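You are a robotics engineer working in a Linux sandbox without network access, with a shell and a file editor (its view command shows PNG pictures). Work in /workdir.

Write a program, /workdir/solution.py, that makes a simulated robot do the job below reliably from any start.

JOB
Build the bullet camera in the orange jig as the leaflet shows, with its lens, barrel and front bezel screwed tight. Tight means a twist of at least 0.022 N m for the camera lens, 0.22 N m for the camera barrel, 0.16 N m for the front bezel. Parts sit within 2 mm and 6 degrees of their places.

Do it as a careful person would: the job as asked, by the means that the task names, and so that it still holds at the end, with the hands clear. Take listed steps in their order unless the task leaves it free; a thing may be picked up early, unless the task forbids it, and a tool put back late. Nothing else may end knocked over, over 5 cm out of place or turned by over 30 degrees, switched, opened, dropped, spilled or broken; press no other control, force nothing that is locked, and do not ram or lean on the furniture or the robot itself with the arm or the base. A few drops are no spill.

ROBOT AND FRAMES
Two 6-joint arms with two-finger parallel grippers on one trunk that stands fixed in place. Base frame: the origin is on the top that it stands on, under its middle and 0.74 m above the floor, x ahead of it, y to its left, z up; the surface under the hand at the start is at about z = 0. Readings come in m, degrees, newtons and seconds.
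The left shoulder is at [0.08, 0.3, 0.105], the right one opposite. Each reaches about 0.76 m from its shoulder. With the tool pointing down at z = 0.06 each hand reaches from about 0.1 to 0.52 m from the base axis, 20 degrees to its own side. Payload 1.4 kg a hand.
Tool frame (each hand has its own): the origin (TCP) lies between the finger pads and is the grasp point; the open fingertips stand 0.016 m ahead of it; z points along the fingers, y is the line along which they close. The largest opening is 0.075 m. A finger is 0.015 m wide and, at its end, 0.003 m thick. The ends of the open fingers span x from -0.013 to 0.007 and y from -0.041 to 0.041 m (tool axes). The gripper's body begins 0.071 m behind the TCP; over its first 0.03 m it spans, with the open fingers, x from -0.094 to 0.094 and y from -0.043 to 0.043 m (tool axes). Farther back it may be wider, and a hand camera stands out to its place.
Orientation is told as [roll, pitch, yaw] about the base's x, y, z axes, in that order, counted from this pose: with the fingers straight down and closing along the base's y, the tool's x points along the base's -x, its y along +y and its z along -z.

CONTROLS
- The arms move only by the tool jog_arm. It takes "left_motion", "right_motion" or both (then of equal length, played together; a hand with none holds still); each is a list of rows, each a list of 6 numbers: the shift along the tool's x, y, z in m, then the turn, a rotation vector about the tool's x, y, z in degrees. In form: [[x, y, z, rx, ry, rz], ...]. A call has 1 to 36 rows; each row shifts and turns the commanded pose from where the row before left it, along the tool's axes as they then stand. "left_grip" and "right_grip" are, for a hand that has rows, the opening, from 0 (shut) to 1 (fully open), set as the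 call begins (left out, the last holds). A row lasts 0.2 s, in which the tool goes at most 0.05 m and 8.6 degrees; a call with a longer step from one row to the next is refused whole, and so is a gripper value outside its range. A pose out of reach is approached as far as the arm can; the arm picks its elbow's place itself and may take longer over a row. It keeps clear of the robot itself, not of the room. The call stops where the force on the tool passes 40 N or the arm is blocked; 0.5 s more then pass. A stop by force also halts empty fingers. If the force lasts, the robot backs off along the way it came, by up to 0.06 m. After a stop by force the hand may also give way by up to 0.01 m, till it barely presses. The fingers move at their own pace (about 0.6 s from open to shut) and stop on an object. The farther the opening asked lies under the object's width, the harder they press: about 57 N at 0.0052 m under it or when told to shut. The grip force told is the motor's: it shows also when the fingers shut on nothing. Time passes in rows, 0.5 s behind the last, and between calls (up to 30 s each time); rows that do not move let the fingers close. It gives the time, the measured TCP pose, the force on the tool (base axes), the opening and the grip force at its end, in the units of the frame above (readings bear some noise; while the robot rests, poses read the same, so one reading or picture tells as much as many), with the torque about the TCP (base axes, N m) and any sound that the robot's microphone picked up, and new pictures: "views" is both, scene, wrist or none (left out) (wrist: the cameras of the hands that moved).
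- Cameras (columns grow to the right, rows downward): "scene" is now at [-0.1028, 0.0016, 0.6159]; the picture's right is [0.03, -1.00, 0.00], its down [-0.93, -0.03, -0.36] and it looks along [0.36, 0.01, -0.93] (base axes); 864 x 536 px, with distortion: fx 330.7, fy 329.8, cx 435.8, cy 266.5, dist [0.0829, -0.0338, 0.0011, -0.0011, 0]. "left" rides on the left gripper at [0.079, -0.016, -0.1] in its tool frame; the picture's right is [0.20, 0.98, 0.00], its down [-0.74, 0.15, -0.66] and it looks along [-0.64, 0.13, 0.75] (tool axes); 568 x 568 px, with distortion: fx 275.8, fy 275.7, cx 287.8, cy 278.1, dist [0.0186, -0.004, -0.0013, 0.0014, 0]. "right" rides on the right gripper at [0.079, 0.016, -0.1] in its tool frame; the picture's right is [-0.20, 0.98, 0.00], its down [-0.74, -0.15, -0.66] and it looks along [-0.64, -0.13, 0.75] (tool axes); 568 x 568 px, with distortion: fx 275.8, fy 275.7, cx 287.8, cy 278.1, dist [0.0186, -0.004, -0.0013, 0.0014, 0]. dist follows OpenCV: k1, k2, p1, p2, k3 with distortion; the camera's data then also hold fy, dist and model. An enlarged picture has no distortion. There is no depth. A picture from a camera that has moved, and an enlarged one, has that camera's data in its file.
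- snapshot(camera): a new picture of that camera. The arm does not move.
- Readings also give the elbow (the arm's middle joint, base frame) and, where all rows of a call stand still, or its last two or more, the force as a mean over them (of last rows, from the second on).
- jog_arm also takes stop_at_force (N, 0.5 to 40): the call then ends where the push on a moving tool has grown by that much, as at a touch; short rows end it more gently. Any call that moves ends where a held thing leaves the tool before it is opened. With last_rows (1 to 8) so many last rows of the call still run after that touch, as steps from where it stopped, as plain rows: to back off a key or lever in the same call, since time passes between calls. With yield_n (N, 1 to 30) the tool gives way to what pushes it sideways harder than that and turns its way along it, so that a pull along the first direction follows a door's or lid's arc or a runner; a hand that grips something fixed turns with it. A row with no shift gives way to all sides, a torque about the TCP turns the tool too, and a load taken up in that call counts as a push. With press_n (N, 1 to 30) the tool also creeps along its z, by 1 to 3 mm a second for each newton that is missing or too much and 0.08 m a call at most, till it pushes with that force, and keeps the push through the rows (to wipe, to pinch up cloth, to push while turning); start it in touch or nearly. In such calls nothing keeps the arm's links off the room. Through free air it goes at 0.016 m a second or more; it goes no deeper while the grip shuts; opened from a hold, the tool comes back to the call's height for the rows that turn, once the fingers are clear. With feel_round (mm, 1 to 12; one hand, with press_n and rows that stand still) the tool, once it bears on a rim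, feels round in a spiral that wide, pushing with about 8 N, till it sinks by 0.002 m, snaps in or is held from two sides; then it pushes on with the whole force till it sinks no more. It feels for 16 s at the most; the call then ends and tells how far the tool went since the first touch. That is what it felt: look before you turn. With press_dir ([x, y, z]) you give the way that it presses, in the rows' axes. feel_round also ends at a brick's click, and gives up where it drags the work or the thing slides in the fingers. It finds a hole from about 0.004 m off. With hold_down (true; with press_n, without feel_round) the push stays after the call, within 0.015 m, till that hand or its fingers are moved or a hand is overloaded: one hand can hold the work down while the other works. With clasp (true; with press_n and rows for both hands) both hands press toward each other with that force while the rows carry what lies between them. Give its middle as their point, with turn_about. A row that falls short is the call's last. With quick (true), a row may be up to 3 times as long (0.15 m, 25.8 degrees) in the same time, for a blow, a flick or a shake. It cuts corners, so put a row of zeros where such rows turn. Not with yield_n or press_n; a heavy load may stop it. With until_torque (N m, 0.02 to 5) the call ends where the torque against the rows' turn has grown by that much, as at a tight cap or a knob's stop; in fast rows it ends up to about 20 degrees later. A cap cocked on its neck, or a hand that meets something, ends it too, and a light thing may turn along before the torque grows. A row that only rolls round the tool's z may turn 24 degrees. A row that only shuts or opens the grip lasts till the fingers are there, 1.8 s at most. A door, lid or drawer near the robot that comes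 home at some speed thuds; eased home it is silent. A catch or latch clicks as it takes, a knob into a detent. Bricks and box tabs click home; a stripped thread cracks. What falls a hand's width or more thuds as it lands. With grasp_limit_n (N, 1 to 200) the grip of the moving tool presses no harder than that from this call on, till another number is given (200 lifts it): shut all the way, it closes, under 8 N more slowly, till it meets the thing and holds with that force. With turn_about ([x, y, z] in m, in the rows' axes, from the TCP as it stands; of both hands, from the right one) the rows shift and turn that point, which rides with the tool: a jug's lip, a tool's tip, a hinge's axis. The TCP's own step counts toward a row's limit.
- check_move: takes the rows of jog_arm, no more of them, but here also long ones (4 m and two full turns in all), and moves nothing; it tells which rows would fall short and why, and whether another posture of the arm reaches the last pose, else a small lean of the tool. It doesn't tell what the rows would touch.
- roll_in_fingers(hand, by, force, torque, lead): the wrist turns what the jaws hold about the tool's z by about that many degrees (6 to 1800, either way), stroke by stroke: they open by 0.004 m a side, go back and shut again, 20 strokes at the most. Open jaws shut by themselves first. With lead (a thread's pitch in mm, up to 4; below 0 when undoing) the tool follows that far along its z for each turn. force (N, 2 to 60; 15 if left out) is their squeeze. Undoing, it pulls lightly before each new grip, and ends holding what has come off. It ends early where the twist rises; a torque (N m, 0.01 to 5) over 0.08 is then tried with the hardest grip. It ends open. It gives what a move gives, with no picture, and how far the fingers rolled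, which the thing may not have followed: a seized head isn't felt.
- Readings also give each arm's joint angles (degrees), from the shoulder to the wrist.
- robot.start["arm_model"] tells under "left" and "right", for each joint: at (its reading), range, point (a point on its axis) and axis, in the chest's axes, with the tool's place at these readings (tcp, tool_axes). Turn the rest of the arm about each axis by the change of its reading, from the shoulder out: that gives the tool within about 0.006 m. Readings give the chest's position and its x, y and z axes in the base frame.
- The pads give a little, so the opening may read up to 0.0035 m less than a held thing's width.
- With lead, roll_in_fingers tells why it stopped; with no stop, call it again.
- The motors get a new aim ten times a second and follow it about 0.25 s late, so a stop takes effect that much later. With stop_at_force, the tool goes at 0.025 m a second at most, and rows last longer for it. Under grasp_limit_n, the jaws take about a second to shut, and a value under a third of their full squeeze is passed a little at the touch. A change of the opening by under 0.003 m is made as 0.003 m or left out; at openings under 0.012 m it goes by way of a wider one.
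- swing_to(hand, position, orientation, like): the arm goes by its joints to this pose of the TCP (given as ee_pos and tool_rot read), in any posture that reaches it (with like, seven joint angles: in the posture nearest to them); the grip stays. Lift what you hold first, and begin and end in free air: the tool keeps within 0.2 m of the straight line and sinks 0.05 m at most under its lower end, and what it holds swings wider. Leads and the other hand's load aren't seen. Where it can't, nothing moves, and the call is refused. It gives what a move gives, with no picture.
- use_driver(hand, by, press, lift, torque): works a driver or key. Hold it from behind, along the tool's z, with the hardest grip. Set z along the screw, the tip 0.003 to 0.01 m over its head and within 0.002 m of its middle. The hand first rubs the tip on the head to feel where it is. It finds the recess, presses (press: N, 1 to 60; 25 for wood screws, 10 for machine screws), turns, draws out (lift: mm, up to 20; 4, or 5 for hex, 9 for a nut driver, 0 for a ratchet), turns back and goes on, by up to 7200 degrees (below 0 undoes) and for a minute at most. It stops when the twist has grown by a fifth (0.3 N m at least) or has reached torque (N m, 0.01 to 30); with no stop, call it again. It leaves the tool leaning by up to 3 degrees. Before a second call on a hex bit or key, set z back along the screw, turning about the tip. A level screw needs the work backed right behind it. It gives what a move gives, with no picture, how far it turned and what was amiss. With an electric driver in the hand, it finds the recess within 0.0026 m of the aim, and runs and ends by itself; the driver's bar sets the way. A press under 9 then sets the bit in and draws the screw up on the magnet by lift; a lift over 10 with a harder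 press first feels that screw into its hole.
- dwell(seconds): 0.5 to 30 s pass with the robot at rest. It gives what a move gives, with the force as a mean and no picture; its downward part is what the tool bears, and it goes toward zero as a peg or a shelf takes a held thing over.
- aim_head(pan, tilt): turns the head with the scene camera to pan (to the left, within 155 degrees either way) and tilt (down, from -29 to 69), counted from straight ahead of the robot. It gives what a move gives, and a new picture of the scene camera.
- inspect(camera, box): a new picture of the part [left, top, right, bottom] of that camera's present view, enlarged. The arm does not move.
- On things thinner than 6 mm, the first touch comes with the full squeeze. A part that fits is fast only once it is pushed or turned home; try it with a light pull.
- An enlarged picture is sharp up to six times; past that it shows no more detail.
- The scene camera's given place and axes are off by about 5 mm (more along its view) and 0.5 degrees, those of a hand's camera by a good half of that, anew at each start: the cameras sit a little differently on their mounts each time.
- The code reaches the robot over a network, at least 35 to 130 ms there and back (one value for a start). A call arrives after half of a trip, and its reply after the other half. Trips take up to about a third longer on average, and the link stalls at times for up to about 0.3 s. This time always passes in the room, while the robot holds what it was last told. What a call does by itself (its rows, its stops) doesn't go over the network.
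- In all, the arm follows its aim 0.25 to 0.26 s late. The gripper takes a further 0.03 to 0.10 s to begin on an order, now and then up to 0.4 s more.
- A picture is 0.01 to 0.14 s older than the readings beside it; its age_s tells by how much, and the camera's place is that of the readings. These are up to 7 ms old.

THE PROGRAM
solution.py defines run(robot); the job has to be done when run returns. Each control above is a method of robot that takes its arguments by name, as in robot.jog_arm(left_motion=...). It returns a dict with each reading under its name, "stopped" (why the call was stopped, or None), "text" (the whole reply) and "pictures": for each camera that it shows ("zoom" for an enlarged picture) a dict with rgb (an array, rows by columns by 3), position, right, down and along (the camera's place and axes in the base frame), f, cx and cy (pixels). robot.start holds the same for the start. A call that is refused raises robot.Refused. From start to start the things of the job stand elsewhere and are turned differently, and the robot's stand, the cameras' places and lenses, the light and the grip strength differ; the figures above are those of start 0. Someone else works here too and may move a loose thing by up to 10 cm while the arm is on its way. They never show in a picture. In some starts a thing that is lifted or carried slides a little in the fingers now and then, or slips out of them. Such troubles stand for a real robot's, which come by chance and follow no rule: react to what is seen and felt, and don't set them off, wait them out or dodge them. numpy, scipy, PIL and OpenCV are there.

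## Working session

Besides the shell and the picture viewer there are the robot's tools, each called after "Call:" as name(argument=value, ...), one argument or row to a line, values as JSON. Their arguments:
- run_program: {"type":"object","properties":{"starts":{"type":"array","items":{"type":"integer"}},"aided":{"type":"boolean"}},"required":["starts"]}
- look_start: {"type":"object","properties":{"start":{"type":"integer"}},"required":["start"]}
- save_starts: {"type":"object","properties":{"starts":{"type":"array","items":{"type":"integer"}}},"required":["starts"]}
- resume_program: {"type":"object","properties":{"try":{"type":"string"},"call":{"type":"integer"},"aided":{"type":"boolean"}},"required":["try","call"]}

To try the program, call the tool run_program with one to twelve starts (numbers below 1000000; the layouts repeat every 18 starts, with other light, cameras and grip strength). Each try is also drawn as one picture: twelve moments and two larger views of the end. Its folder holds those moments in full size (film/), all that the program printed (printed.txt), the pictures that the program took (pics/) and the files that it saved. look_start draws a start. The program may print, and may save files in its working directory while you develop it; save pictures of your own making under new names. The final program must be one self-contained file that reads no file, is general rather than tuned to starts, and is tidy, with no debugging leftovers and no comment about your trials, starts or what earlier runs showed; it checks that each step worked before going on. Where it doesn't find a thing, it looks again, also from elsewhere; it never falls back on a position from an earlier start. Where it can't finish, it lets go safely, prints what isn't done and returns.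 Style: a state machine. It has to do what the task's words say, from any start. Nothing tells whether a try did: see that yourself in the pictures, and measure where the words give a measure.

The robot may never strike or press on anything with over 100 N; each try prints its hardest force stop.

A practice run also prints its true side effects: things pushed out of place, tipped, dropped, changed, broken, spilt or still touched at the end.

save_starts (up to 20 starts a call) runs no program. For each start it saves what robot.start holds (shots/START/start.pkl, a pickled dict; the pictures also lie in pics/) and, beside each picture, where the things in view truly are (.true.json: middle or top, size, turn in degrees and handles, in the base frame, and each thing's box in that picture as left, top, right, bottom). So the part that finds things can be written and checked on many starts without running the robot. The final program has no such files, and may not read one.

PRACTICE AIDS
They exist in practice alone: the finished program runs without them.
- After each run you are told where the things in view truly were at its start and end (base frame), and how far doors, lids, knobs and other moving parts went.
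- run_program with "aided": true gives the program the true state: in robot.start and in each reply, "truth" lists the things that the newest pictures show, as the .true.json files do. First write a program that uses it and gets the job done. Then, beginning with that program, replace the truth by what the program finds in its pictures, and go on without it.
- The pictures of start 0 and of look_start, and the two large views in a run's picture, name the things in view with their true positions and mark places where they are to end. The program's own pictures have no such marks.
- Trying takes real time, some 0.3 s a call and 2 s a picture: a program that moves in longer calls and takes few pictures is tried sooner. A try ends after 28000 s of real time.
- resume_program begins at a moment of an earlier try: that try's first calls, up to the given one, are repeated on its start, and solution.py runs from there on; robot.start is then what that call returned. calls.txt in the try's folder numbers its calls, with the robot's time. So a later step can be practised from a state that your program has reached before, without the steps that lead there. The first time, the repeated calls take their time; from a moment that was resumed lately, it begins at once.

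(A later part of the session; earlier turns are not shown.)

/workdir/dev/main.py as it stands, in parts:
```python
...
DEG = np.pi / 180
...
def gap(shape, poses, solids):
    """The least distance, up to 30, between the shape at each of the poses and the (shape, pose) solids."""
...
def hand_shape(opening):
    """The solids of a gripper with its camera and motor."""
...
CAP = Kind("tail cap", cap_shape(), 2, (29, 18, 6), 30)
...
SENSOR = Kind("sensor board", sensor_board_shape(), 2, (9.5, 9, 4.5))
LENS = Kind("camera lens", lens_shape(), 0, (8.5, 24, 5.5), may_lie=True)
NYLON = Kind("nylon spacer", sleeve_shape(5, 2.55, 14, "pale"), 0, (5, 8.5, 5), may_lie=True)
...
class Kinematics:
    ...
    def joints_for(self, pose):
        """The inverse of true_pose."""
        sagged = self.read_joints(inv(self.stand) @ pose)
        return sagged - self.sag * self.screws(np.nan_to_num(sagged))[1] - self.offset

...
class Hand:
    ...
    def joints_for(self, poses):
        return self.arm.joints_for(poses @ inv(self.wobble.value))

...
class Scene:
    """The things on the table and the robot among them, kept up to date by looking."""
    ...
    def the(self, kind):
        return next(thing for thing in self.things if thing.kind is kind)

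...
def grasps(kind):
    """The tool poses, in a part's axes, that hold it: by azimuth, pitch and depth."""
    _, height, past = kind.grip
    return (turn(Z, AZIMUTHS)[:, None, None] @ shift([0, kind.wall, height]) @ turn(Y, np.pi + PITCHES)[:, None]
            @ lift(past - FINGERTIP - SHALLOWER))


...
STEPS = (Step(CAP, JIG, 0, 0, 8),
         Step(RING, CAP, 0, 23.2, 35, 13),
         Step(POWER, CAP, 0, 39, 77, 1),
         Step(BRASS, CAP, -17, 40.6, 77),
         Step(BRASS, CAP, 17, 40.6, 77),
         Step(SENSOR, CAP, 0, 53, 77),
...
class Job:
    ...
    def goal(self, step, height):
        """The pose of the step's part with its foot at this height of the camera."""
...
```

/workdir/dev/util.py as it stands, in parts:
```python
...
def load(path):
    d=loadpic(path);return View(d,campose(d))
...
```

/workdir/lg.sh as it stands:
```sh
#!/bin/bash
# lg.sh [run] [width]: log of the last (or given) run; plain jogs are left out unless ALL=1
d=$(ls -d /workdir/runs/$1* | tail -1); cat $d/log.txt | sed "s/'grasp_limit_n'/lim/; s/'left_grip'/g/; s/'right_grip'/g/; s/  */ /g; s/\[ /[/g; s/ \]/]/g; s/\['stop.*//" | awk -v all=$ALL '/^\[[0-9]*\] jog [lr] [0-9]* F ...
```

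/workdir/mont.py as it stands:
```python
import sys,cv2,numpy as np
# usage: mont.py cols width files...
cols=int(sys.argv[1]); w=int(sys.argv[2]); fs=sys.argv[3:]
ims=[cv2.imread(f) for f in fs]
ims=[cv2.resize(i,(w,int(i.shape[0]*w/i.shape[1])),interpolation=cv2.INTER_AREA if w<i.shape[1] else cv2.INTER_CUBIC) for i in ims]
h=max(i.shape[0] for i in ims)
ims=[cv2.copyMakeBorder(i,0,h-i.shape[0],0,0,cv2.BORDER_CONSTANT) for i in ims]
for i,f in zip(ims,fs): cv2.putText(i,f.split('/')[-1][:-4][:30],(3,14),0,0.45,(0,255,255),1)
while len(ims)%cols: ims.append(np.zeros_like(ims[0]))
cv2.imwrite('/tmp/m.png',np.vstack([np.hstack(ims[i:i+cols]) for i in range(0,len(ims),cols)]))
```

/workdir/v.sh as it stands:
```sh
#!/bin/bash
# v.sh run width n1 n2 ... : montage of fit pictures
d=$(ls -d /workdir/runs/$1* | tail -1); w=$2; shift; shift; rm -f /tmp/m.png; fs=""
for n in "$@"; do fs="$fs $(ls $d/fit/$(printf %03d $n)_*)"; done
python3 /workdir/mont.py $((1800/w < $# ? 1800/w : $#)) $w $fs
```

```bash
cd /workdir && ./lg.sh 035 250 | grep -v "settled\|jog . "
```

```text
[586] see l camera barrel True s0.83 v0.95 m1.6 [-1.5 -0.3 -0.5] [281.5 77.8 36.8] t0.2 y57.6 #1
[586] [-0.3 -0.1 26.3] t0.0 y149.5
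[586] plan front bezel 3.3 0.6s ('left', 'lean 0', '[-19. 36. 82. 62. 1. -20.]', '[-46. 17. 86. 75. 1. 0.]')
[588] see l front bezel True s0.48 v1.00 m0.6 [-0.1 -0.2 -1.4] [415.9 162. 0.1] t0.8 y0.0 #2
[591] see l front bezel True s0.48 v1.00 m2.7 [0.7 0.8 -0.] [416.1 162.2 0.6] t0.1 y-0.0 #3
[597] see l front bezel True s0.48 v0.95 m1.1 [0.3 -0.3 0.2] [415.9 161.5 21.7] t0.3 y0.1 #4
[597] TRUTH [414. 163. 28.] t0 y-17.0
[599] see l camera barrel True s0.80 v0.39 m0.9 [0.5 0.6 -0.3] [281.7 77.8 37.1] t0.1 y57.6 #5
[599] see l front bezel True s0.53 v0.95 m0.6 [0.1 -0.1 0.5] [279.4 79.5 113.4] t0.5 y-46.5 #6
[602] see l camera barrel True s0.83 v0.41 m1.6 [-0.5 -0.1 -0.1] [281.7 77.8 37.1] t0.1 y57.6 #7
[602] see l front bezel True s0.55 v0.91 m2.2 [-0.1 0.1 -0.6] [281.1 78.5 107.5] t0.5 y-46.4 #8
[603] see r camera barrel True s0.74 v0.99 m1.2 [0.4 -0.4 -0.2] [281.6 77.7 37.1] t0.1 y57.6 #9
[603] see r front bezel True s0.87 v0.74 m1.9 [-0.3 -0.1 -2.] [281.1 78.4 107.5] t0.2 y-46.4 #10
[603] TRUTH [278. 81. 115.] t0 y-64.0 [278. 80. 49.] t0 y88.0
[606] see l camera barrel True s0.88 v0.45 m0.8 [0.1 -0.1 -0.5] [281.6 77.7 37.1] t0.1 y57.6 #11
[606] see l front bezel True s0.56 v0.91 m1.3 [-0.1 -0. -0.3] [281.8 77.7 104.2] t0.2 y-46.3 #12
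[606] CHECKPOINT h12
[607] z 91 [0.29 -0.04 -0.34] F [2.0, -1.8, 0.9] [0.03, -0.01, 0.0] w59.0 16.5
[607] TRUTH [278. 80. 108.] t1 y-64.0
[608] z 89 [-0.36 0.25 -0.14] F [-2.0, 1.6, 0.0] [-0.03, 0.04, 0.02] w59.0 15.8
[608] TRUTH [278. 80. 107.] t0 y-63.0
[609] z 87 [-0.58 0.47 1.44] F [0.7, -1.4, 8.6] [0.02, -0.01, 0.0] w59.0 16.0
[609] TRUTH [278. 80. 107.] t0 y-63.0
[610] z 85 [-0.26 0.09 3.14] F [1.7, -1.5, 9.5] [0.06, 0.02, -0.03] w59.0 16.4
[610] TRUTH [278. 80. 106.] t0 y-63.0
[611] snap bezel #13
[612] z 87.14057559270326 [-0.18 0.05 1.41] F [-1.4, 2.2, 3.7] [-0.03, 0.01, 0.0] w59.0 16.1
[613] CHECKPOINT d12
[618] STROKE 5 None F [1.4 -2.2 2.3] T [-0.01 -0.01 0.05] g 4.5 w58.7 err [0.5 0.1 -0.3] -0.6 [279. 80. 106.] t0 y98.0 cap [278. 80. 49.] t0 y88.0
[624] STROKE 5 None F [1.5 -3.2 1.8] T [0.05 -0.04 0.01] g 6.8 w59.0 err [0.8 0.7 0.1] -0.8 [278. 80. 105.] t0 y-101.0 cap [278. 80. 49.] t0 y88.0
[628] STROKE 5 None F [0.5 0. 0.1] T [-0.09 -0.03 0.04] g 7.4 w59.2 err [0.9 -0.5 0.6] -0.5 [279. 80. 104.] t1 y59.0 cap [278. 80. 49.] t1 y88.0
[632] STROKE 5 None F [0.1 -1.8 3.7] T [-0.1 -0.01 0.06] g 6.6 w59.5 err [0.7 -0.1 0.1] -0.5 [278. 80. 103.] t0 y-140.0 cap [278. 80. 49.] t0 y88.0
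[638] STROKE 5 None F [1.5 -2.8 0.7] T [-0.01 -0.03 0.08] g 6.5 w59.5 err [0.7 0.3 0.4] -0.6 [278. 80. 102.] t0 y21.0 cap [278. 80. 49.] t0 y88.0
[644] STROKE 5 stopped in row 11 (left hand): the torque grew by the amount asked; the commanded pose is now the measured one F [-4. 2. -0.3] T [0.02 -0.04 -0.03] g 19.4 w58.7 err [1.1 0.5 1.2] -133.6 [278. 80. 102.] t0 y-44.0 cap [278. 80. 49.] t0 y
[645] CHECKPOINT t12
[648] A 2.0 [-3.4 2.8 0.2] [0.08 -0.03 0.04] -0.3 [278. 80. 102.] t0 y-46.0 [278. 80. 49.] t0 y89.0
[649] A 4.0 [2.3 -2.2 3.1] [0.07 0.06 0.11] -0.9 [278. 80. 102.] t0 y-47.0 [278. 80. 49.] t0 y88.0
[650] A 6.0 [-0.8 1.5 1.] [-0.04 -0.06 0.16] -1.3 [278. 80. 102.] t0 y-47.0 [278. 80. 49.] t0 y88.0
[651] A 8.0 [0.9 -0.2 4.4] [0.06 -0.03 0.17] -1.6 [278. 80. 102.] t0 y-48.0 [278. 80. 49.] t0 y88.0
[652] A 10.0 [-1.9 3. 2.] [-0.02 -0.01 0.19] -1.5 [278. 80. 102.] t0 y-49.0 [278. 80. 49.] t0 y88.0
[653] A 12.0 [0.4 0.2 3.4] [0.11 0.02 0.23] -1.5 [278. 80. 102.] t0 y-51.0 [278. 80. 49.] t0 y88.0
[654] A 14.0 [2. 0.2 2.1] [-0.03 0. 0.25] -1.8 [278. 80. 102.] t0 y-53.0 [278. 80. 49.] t0 y88.0
[655] A 16.0 [1.4 -3.1 2.9] [0.1 0. 0.26] -1.9 [278. 80. 102.] t0 y-55.0 [278. 80. 49.] t0 y88.0
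[656] A 18.0 [-1.7 2.8 -0.1] [-0.02 0.01 0.31] -2.1 [278. 80. 102.] t0 y-57.0 [278. 80. 49.] t0 y88.0
[657] A 20.0 [-0.9 2.6 0.3] [-0.07 0.03 0.34] -2.0 [278. 80. 102.] t0 y-59.0 [278. 80. 49.] t0 y88.0
[658] A 22.0 [0.2 -1. 2.9] [0.09 0. 0.3] -2.2 [278. 80. 102.] t0 y-60.0 [278. 80. 49.] t0 y88.0
[659] A 24.0 [2. -1.7 3.7] [0.08 -0.02 0.33] -2.3 [278. 80. 102.] t0 y-62.0 [278. 80. 49.] t0 y88.0
[660] A 26.0 [0.8 -2.2 3.4] [0.1 0.01 0.34] -2.4 [278. 80. 102.] t0 y-64.0 [278. 80. 49.] t0 y88.0
[661] A 28.0 [0.3 0.2 2.2] [-0.03 0.07 0.48] -3.3 [278. 80. 102.] t0 y-65.0 [278. 80. 49.] t0 y88.0
[662] A 30.0 [2.7 -1. 4.] [0.05 0.05 0.61] -3.9 [278. 80. 102.] t0 y-65.0 [278. 80. 49.] t0 y88.0
[665] see l camera barrel True s0.83 v0.39 m0.8 [-0.4 0.6 -0.8] [281.6 77.4 37.2] t0.1 y57.6 #14
[665] see l front bezel True s0.53 v1.00 m1.2 [0.3 -2.9 4.] [281.3 77.8 95.3] t1.0 y-46.4 #15
[666] see r camera barrel True s0.72 v0.50 m1.2 [-0.6 0.1 -0.3] [282. 77.3 37.2] t0.1 y57.6 #16
[666] see r front bezel True s0.67 v1.00 m2.5 [-0.5 0.1 -2.2] [281.9 77.5 95.4] t0.3 y-46.4 #17
[666] [-0.6 -0.2 84.9] t0.3 y45.5 [-0. -0.2 26.7] t0.2 y149.5
[667] snap end #18
[668] snap end #19
```

```bash
cd /workdir && ./v.sh 035 450 3 13 18 19
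```

```text
(no output)
```

View /tmp/m.png

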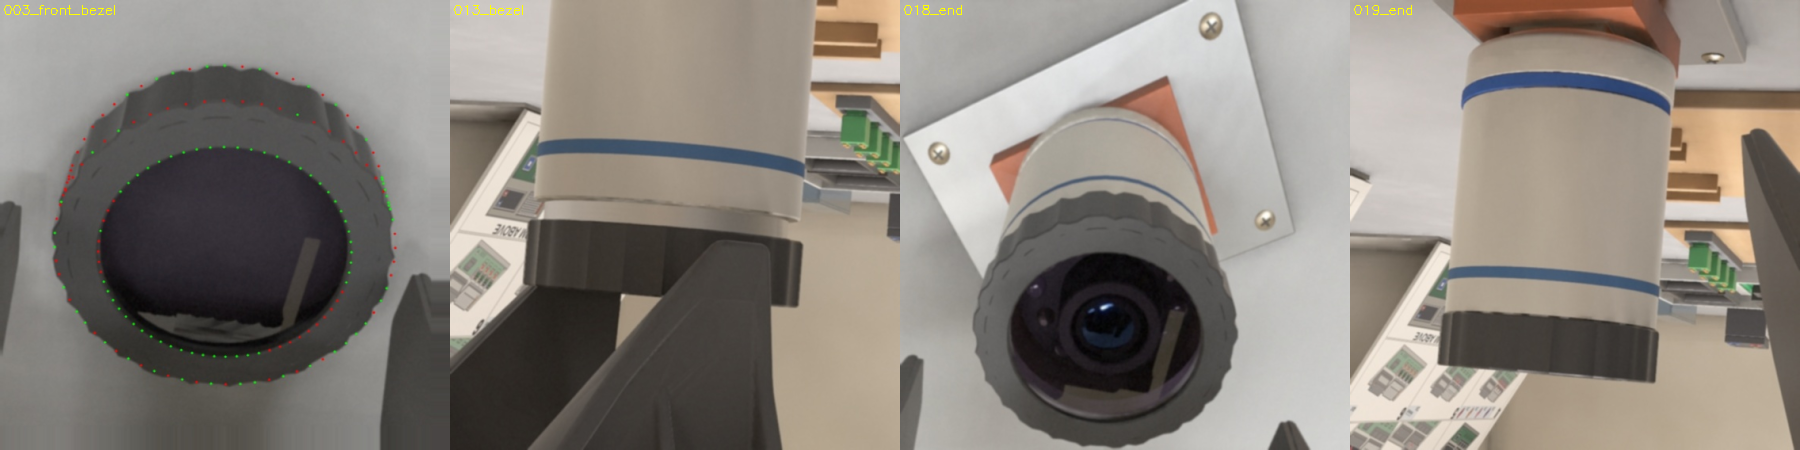

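```bash
cd /workdir && export OMP_NUM_THREADS=1 OPENBLAS_NUM_THREADS=1 && cat > dev/off.py <<'EOF'
from util import *
def ck(path):
    job,extra,n=pickle.load(open(glob.glob('/workdir/runs/'+path+'.pkl')[0],'rb'))
    K={k.name:k for k in Scene.KINDS}
    for t in job.scene.things: t.kind=K[t.kind.name];t.shape=t.kind.shape
    return job
EOF
cat > /tmp/t.py <<'EOF'
import sys;sys.path.insert(0,'/workdir/dev')
from off import *
j=ck('031*/s7');s=j.scene;h=s.hands[0]
for i in 7,8:
  st=STEPS[i];T=j.goal(st,st.seat)@grasps(NYLON)[:,0,0]
  print((h.joints_for(T)[:,5]/DEG).round())
  for k in CAP,SENSOR,LENS:
    t=s.the(k)
    for w in 18,10: print(k.name[:6],w,gap(hand_shape(w),T,[(t.shape,t.pose)]).round(1))
EOF
python3 /tmp/t.py | sed 's/  */ /g'
```

```text
[ 43. 30. 17. 3. -10. -23. -36. -49. -63. -78. -92. -108. -124. -140. -157. -175. 167. 150. 133. 117. 101. 86. 71. 57.]
tail c 18 [7. 6.4 4.4 6.3 7. 7. 7. 7. 7. 7. 7. 7. 7. 7. 7. 7. 7. 7. 7. 7. 7. 6.3 4.4 6.4]
tail c 10 [3. 3. 3. 3. 3. 3. 3. 3. 3. 3. 3. 3. 3. 3. 3. 3. 3. 3. 3. 3. 3. 3. 3. 3.]
sensor 18 [ 0.5 -1.9 -0.5 -0.7 -1.2 -1.4 -1.4 -1.3 -1.5 -1. -1.4 1. 3.7 1.4 -1.4 -0.6 -1.2 -1.5 -1.5 -1.6 -1.5 -1. -0.7 -2.2]
sensor 10 [-1.4 -1.7 -1. -1.2 -1.9 -1.9 -1.6 -1.8 -2.2 -0.9 -1.5 0.1 1.8 0.3 -1.4 -0.7 -1.9 -1.9 -1.6 -1.8 -2.2 -1.2 -0.7 -2.1]
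camera 18 [ 0.6 -3.2 -4. -4.3 -5.2 -4. -3.2 -5.3 -5.2 -2.9 -1. 1.7 3.6 1.7 -1.1 -3.1 -5.3 -5.2 -3.2 -4.2 -5.2 -4.3 -4.4 -3.3]
camera 10 [-3.3 -3.4 -3.5 -5.2 -5.2 -4.3 -4.4 -4.4 -5.2 -3.6 -0.8 0.6 2.3 0.6 -0.8 -3.8 -5.2 -4.3 -4.4 -4.4 -5.2 -5.2 -3.9 -3.4]
[ 39. 26. 13. -1. -14. -27. -41. -54. -68. -83. -98. -113. -129. -146. -163. -180. 162. 145. 128. 112. 97. 82. 67. 53.]
tail c 18 [7. 7. 7. 7. 7. 7. 7. 7. 7. 6.3 4.4 6.4 7. 6.4 4.4 6.3 7. 7. 7. 7. 7. 7. 7. 7. ]
tail c 10 [3. 3. 3. 3. 3. 3. 3. 3. 3. 3. 3. 3. 3. 3. 3. 3. 3. 3. 3. 3. 3. 3. 3. 3.]
sensor 18 [ 3.6 0.6 -1.4 -0.7 -1.4 -1.5 -1.6 -1.3 -0.8 -0.3 -0.8 -1.7 0.5 -2.1 -1.1 -0.7 -1.1 -1.3 -1.6 -1.3 -1. -0.3 -1.4 1. ]
sensor 10 [ 1.3 -0.4 -1.3 -1. -1.8 -2.1 -2.1 -2.1 -1.5 -0.7 -1.3 -1.5 -1.4 -2.1 -1.1 -0.8 -1.8 -2.1 -2.1 -2.1 -1.5 -1.1 -1.4 -0.2]
camera 18 [ 4.1 2.2 -0.5 -3.2 -5.2 -5.3 -2.9 -4.1 -5.2 -3.7 -3.9 -3.2 0.6 -3.4 -4.3 -3.7 -5.2 -4.3 -2.9 -5.2 -5.2 -3.3 -0.7 2. ]
camera 10 [ 2.6 1.1 -0.3 -3.2 -4.9 -4.1 -4.2 -4. -5.2 -5. -3.4 -3.4 -3.3 -3.4 -3.7 -4.9 -5.3 -4.1 -4.2 -4. -4.9 -3.3 -0.4 1. ]
```

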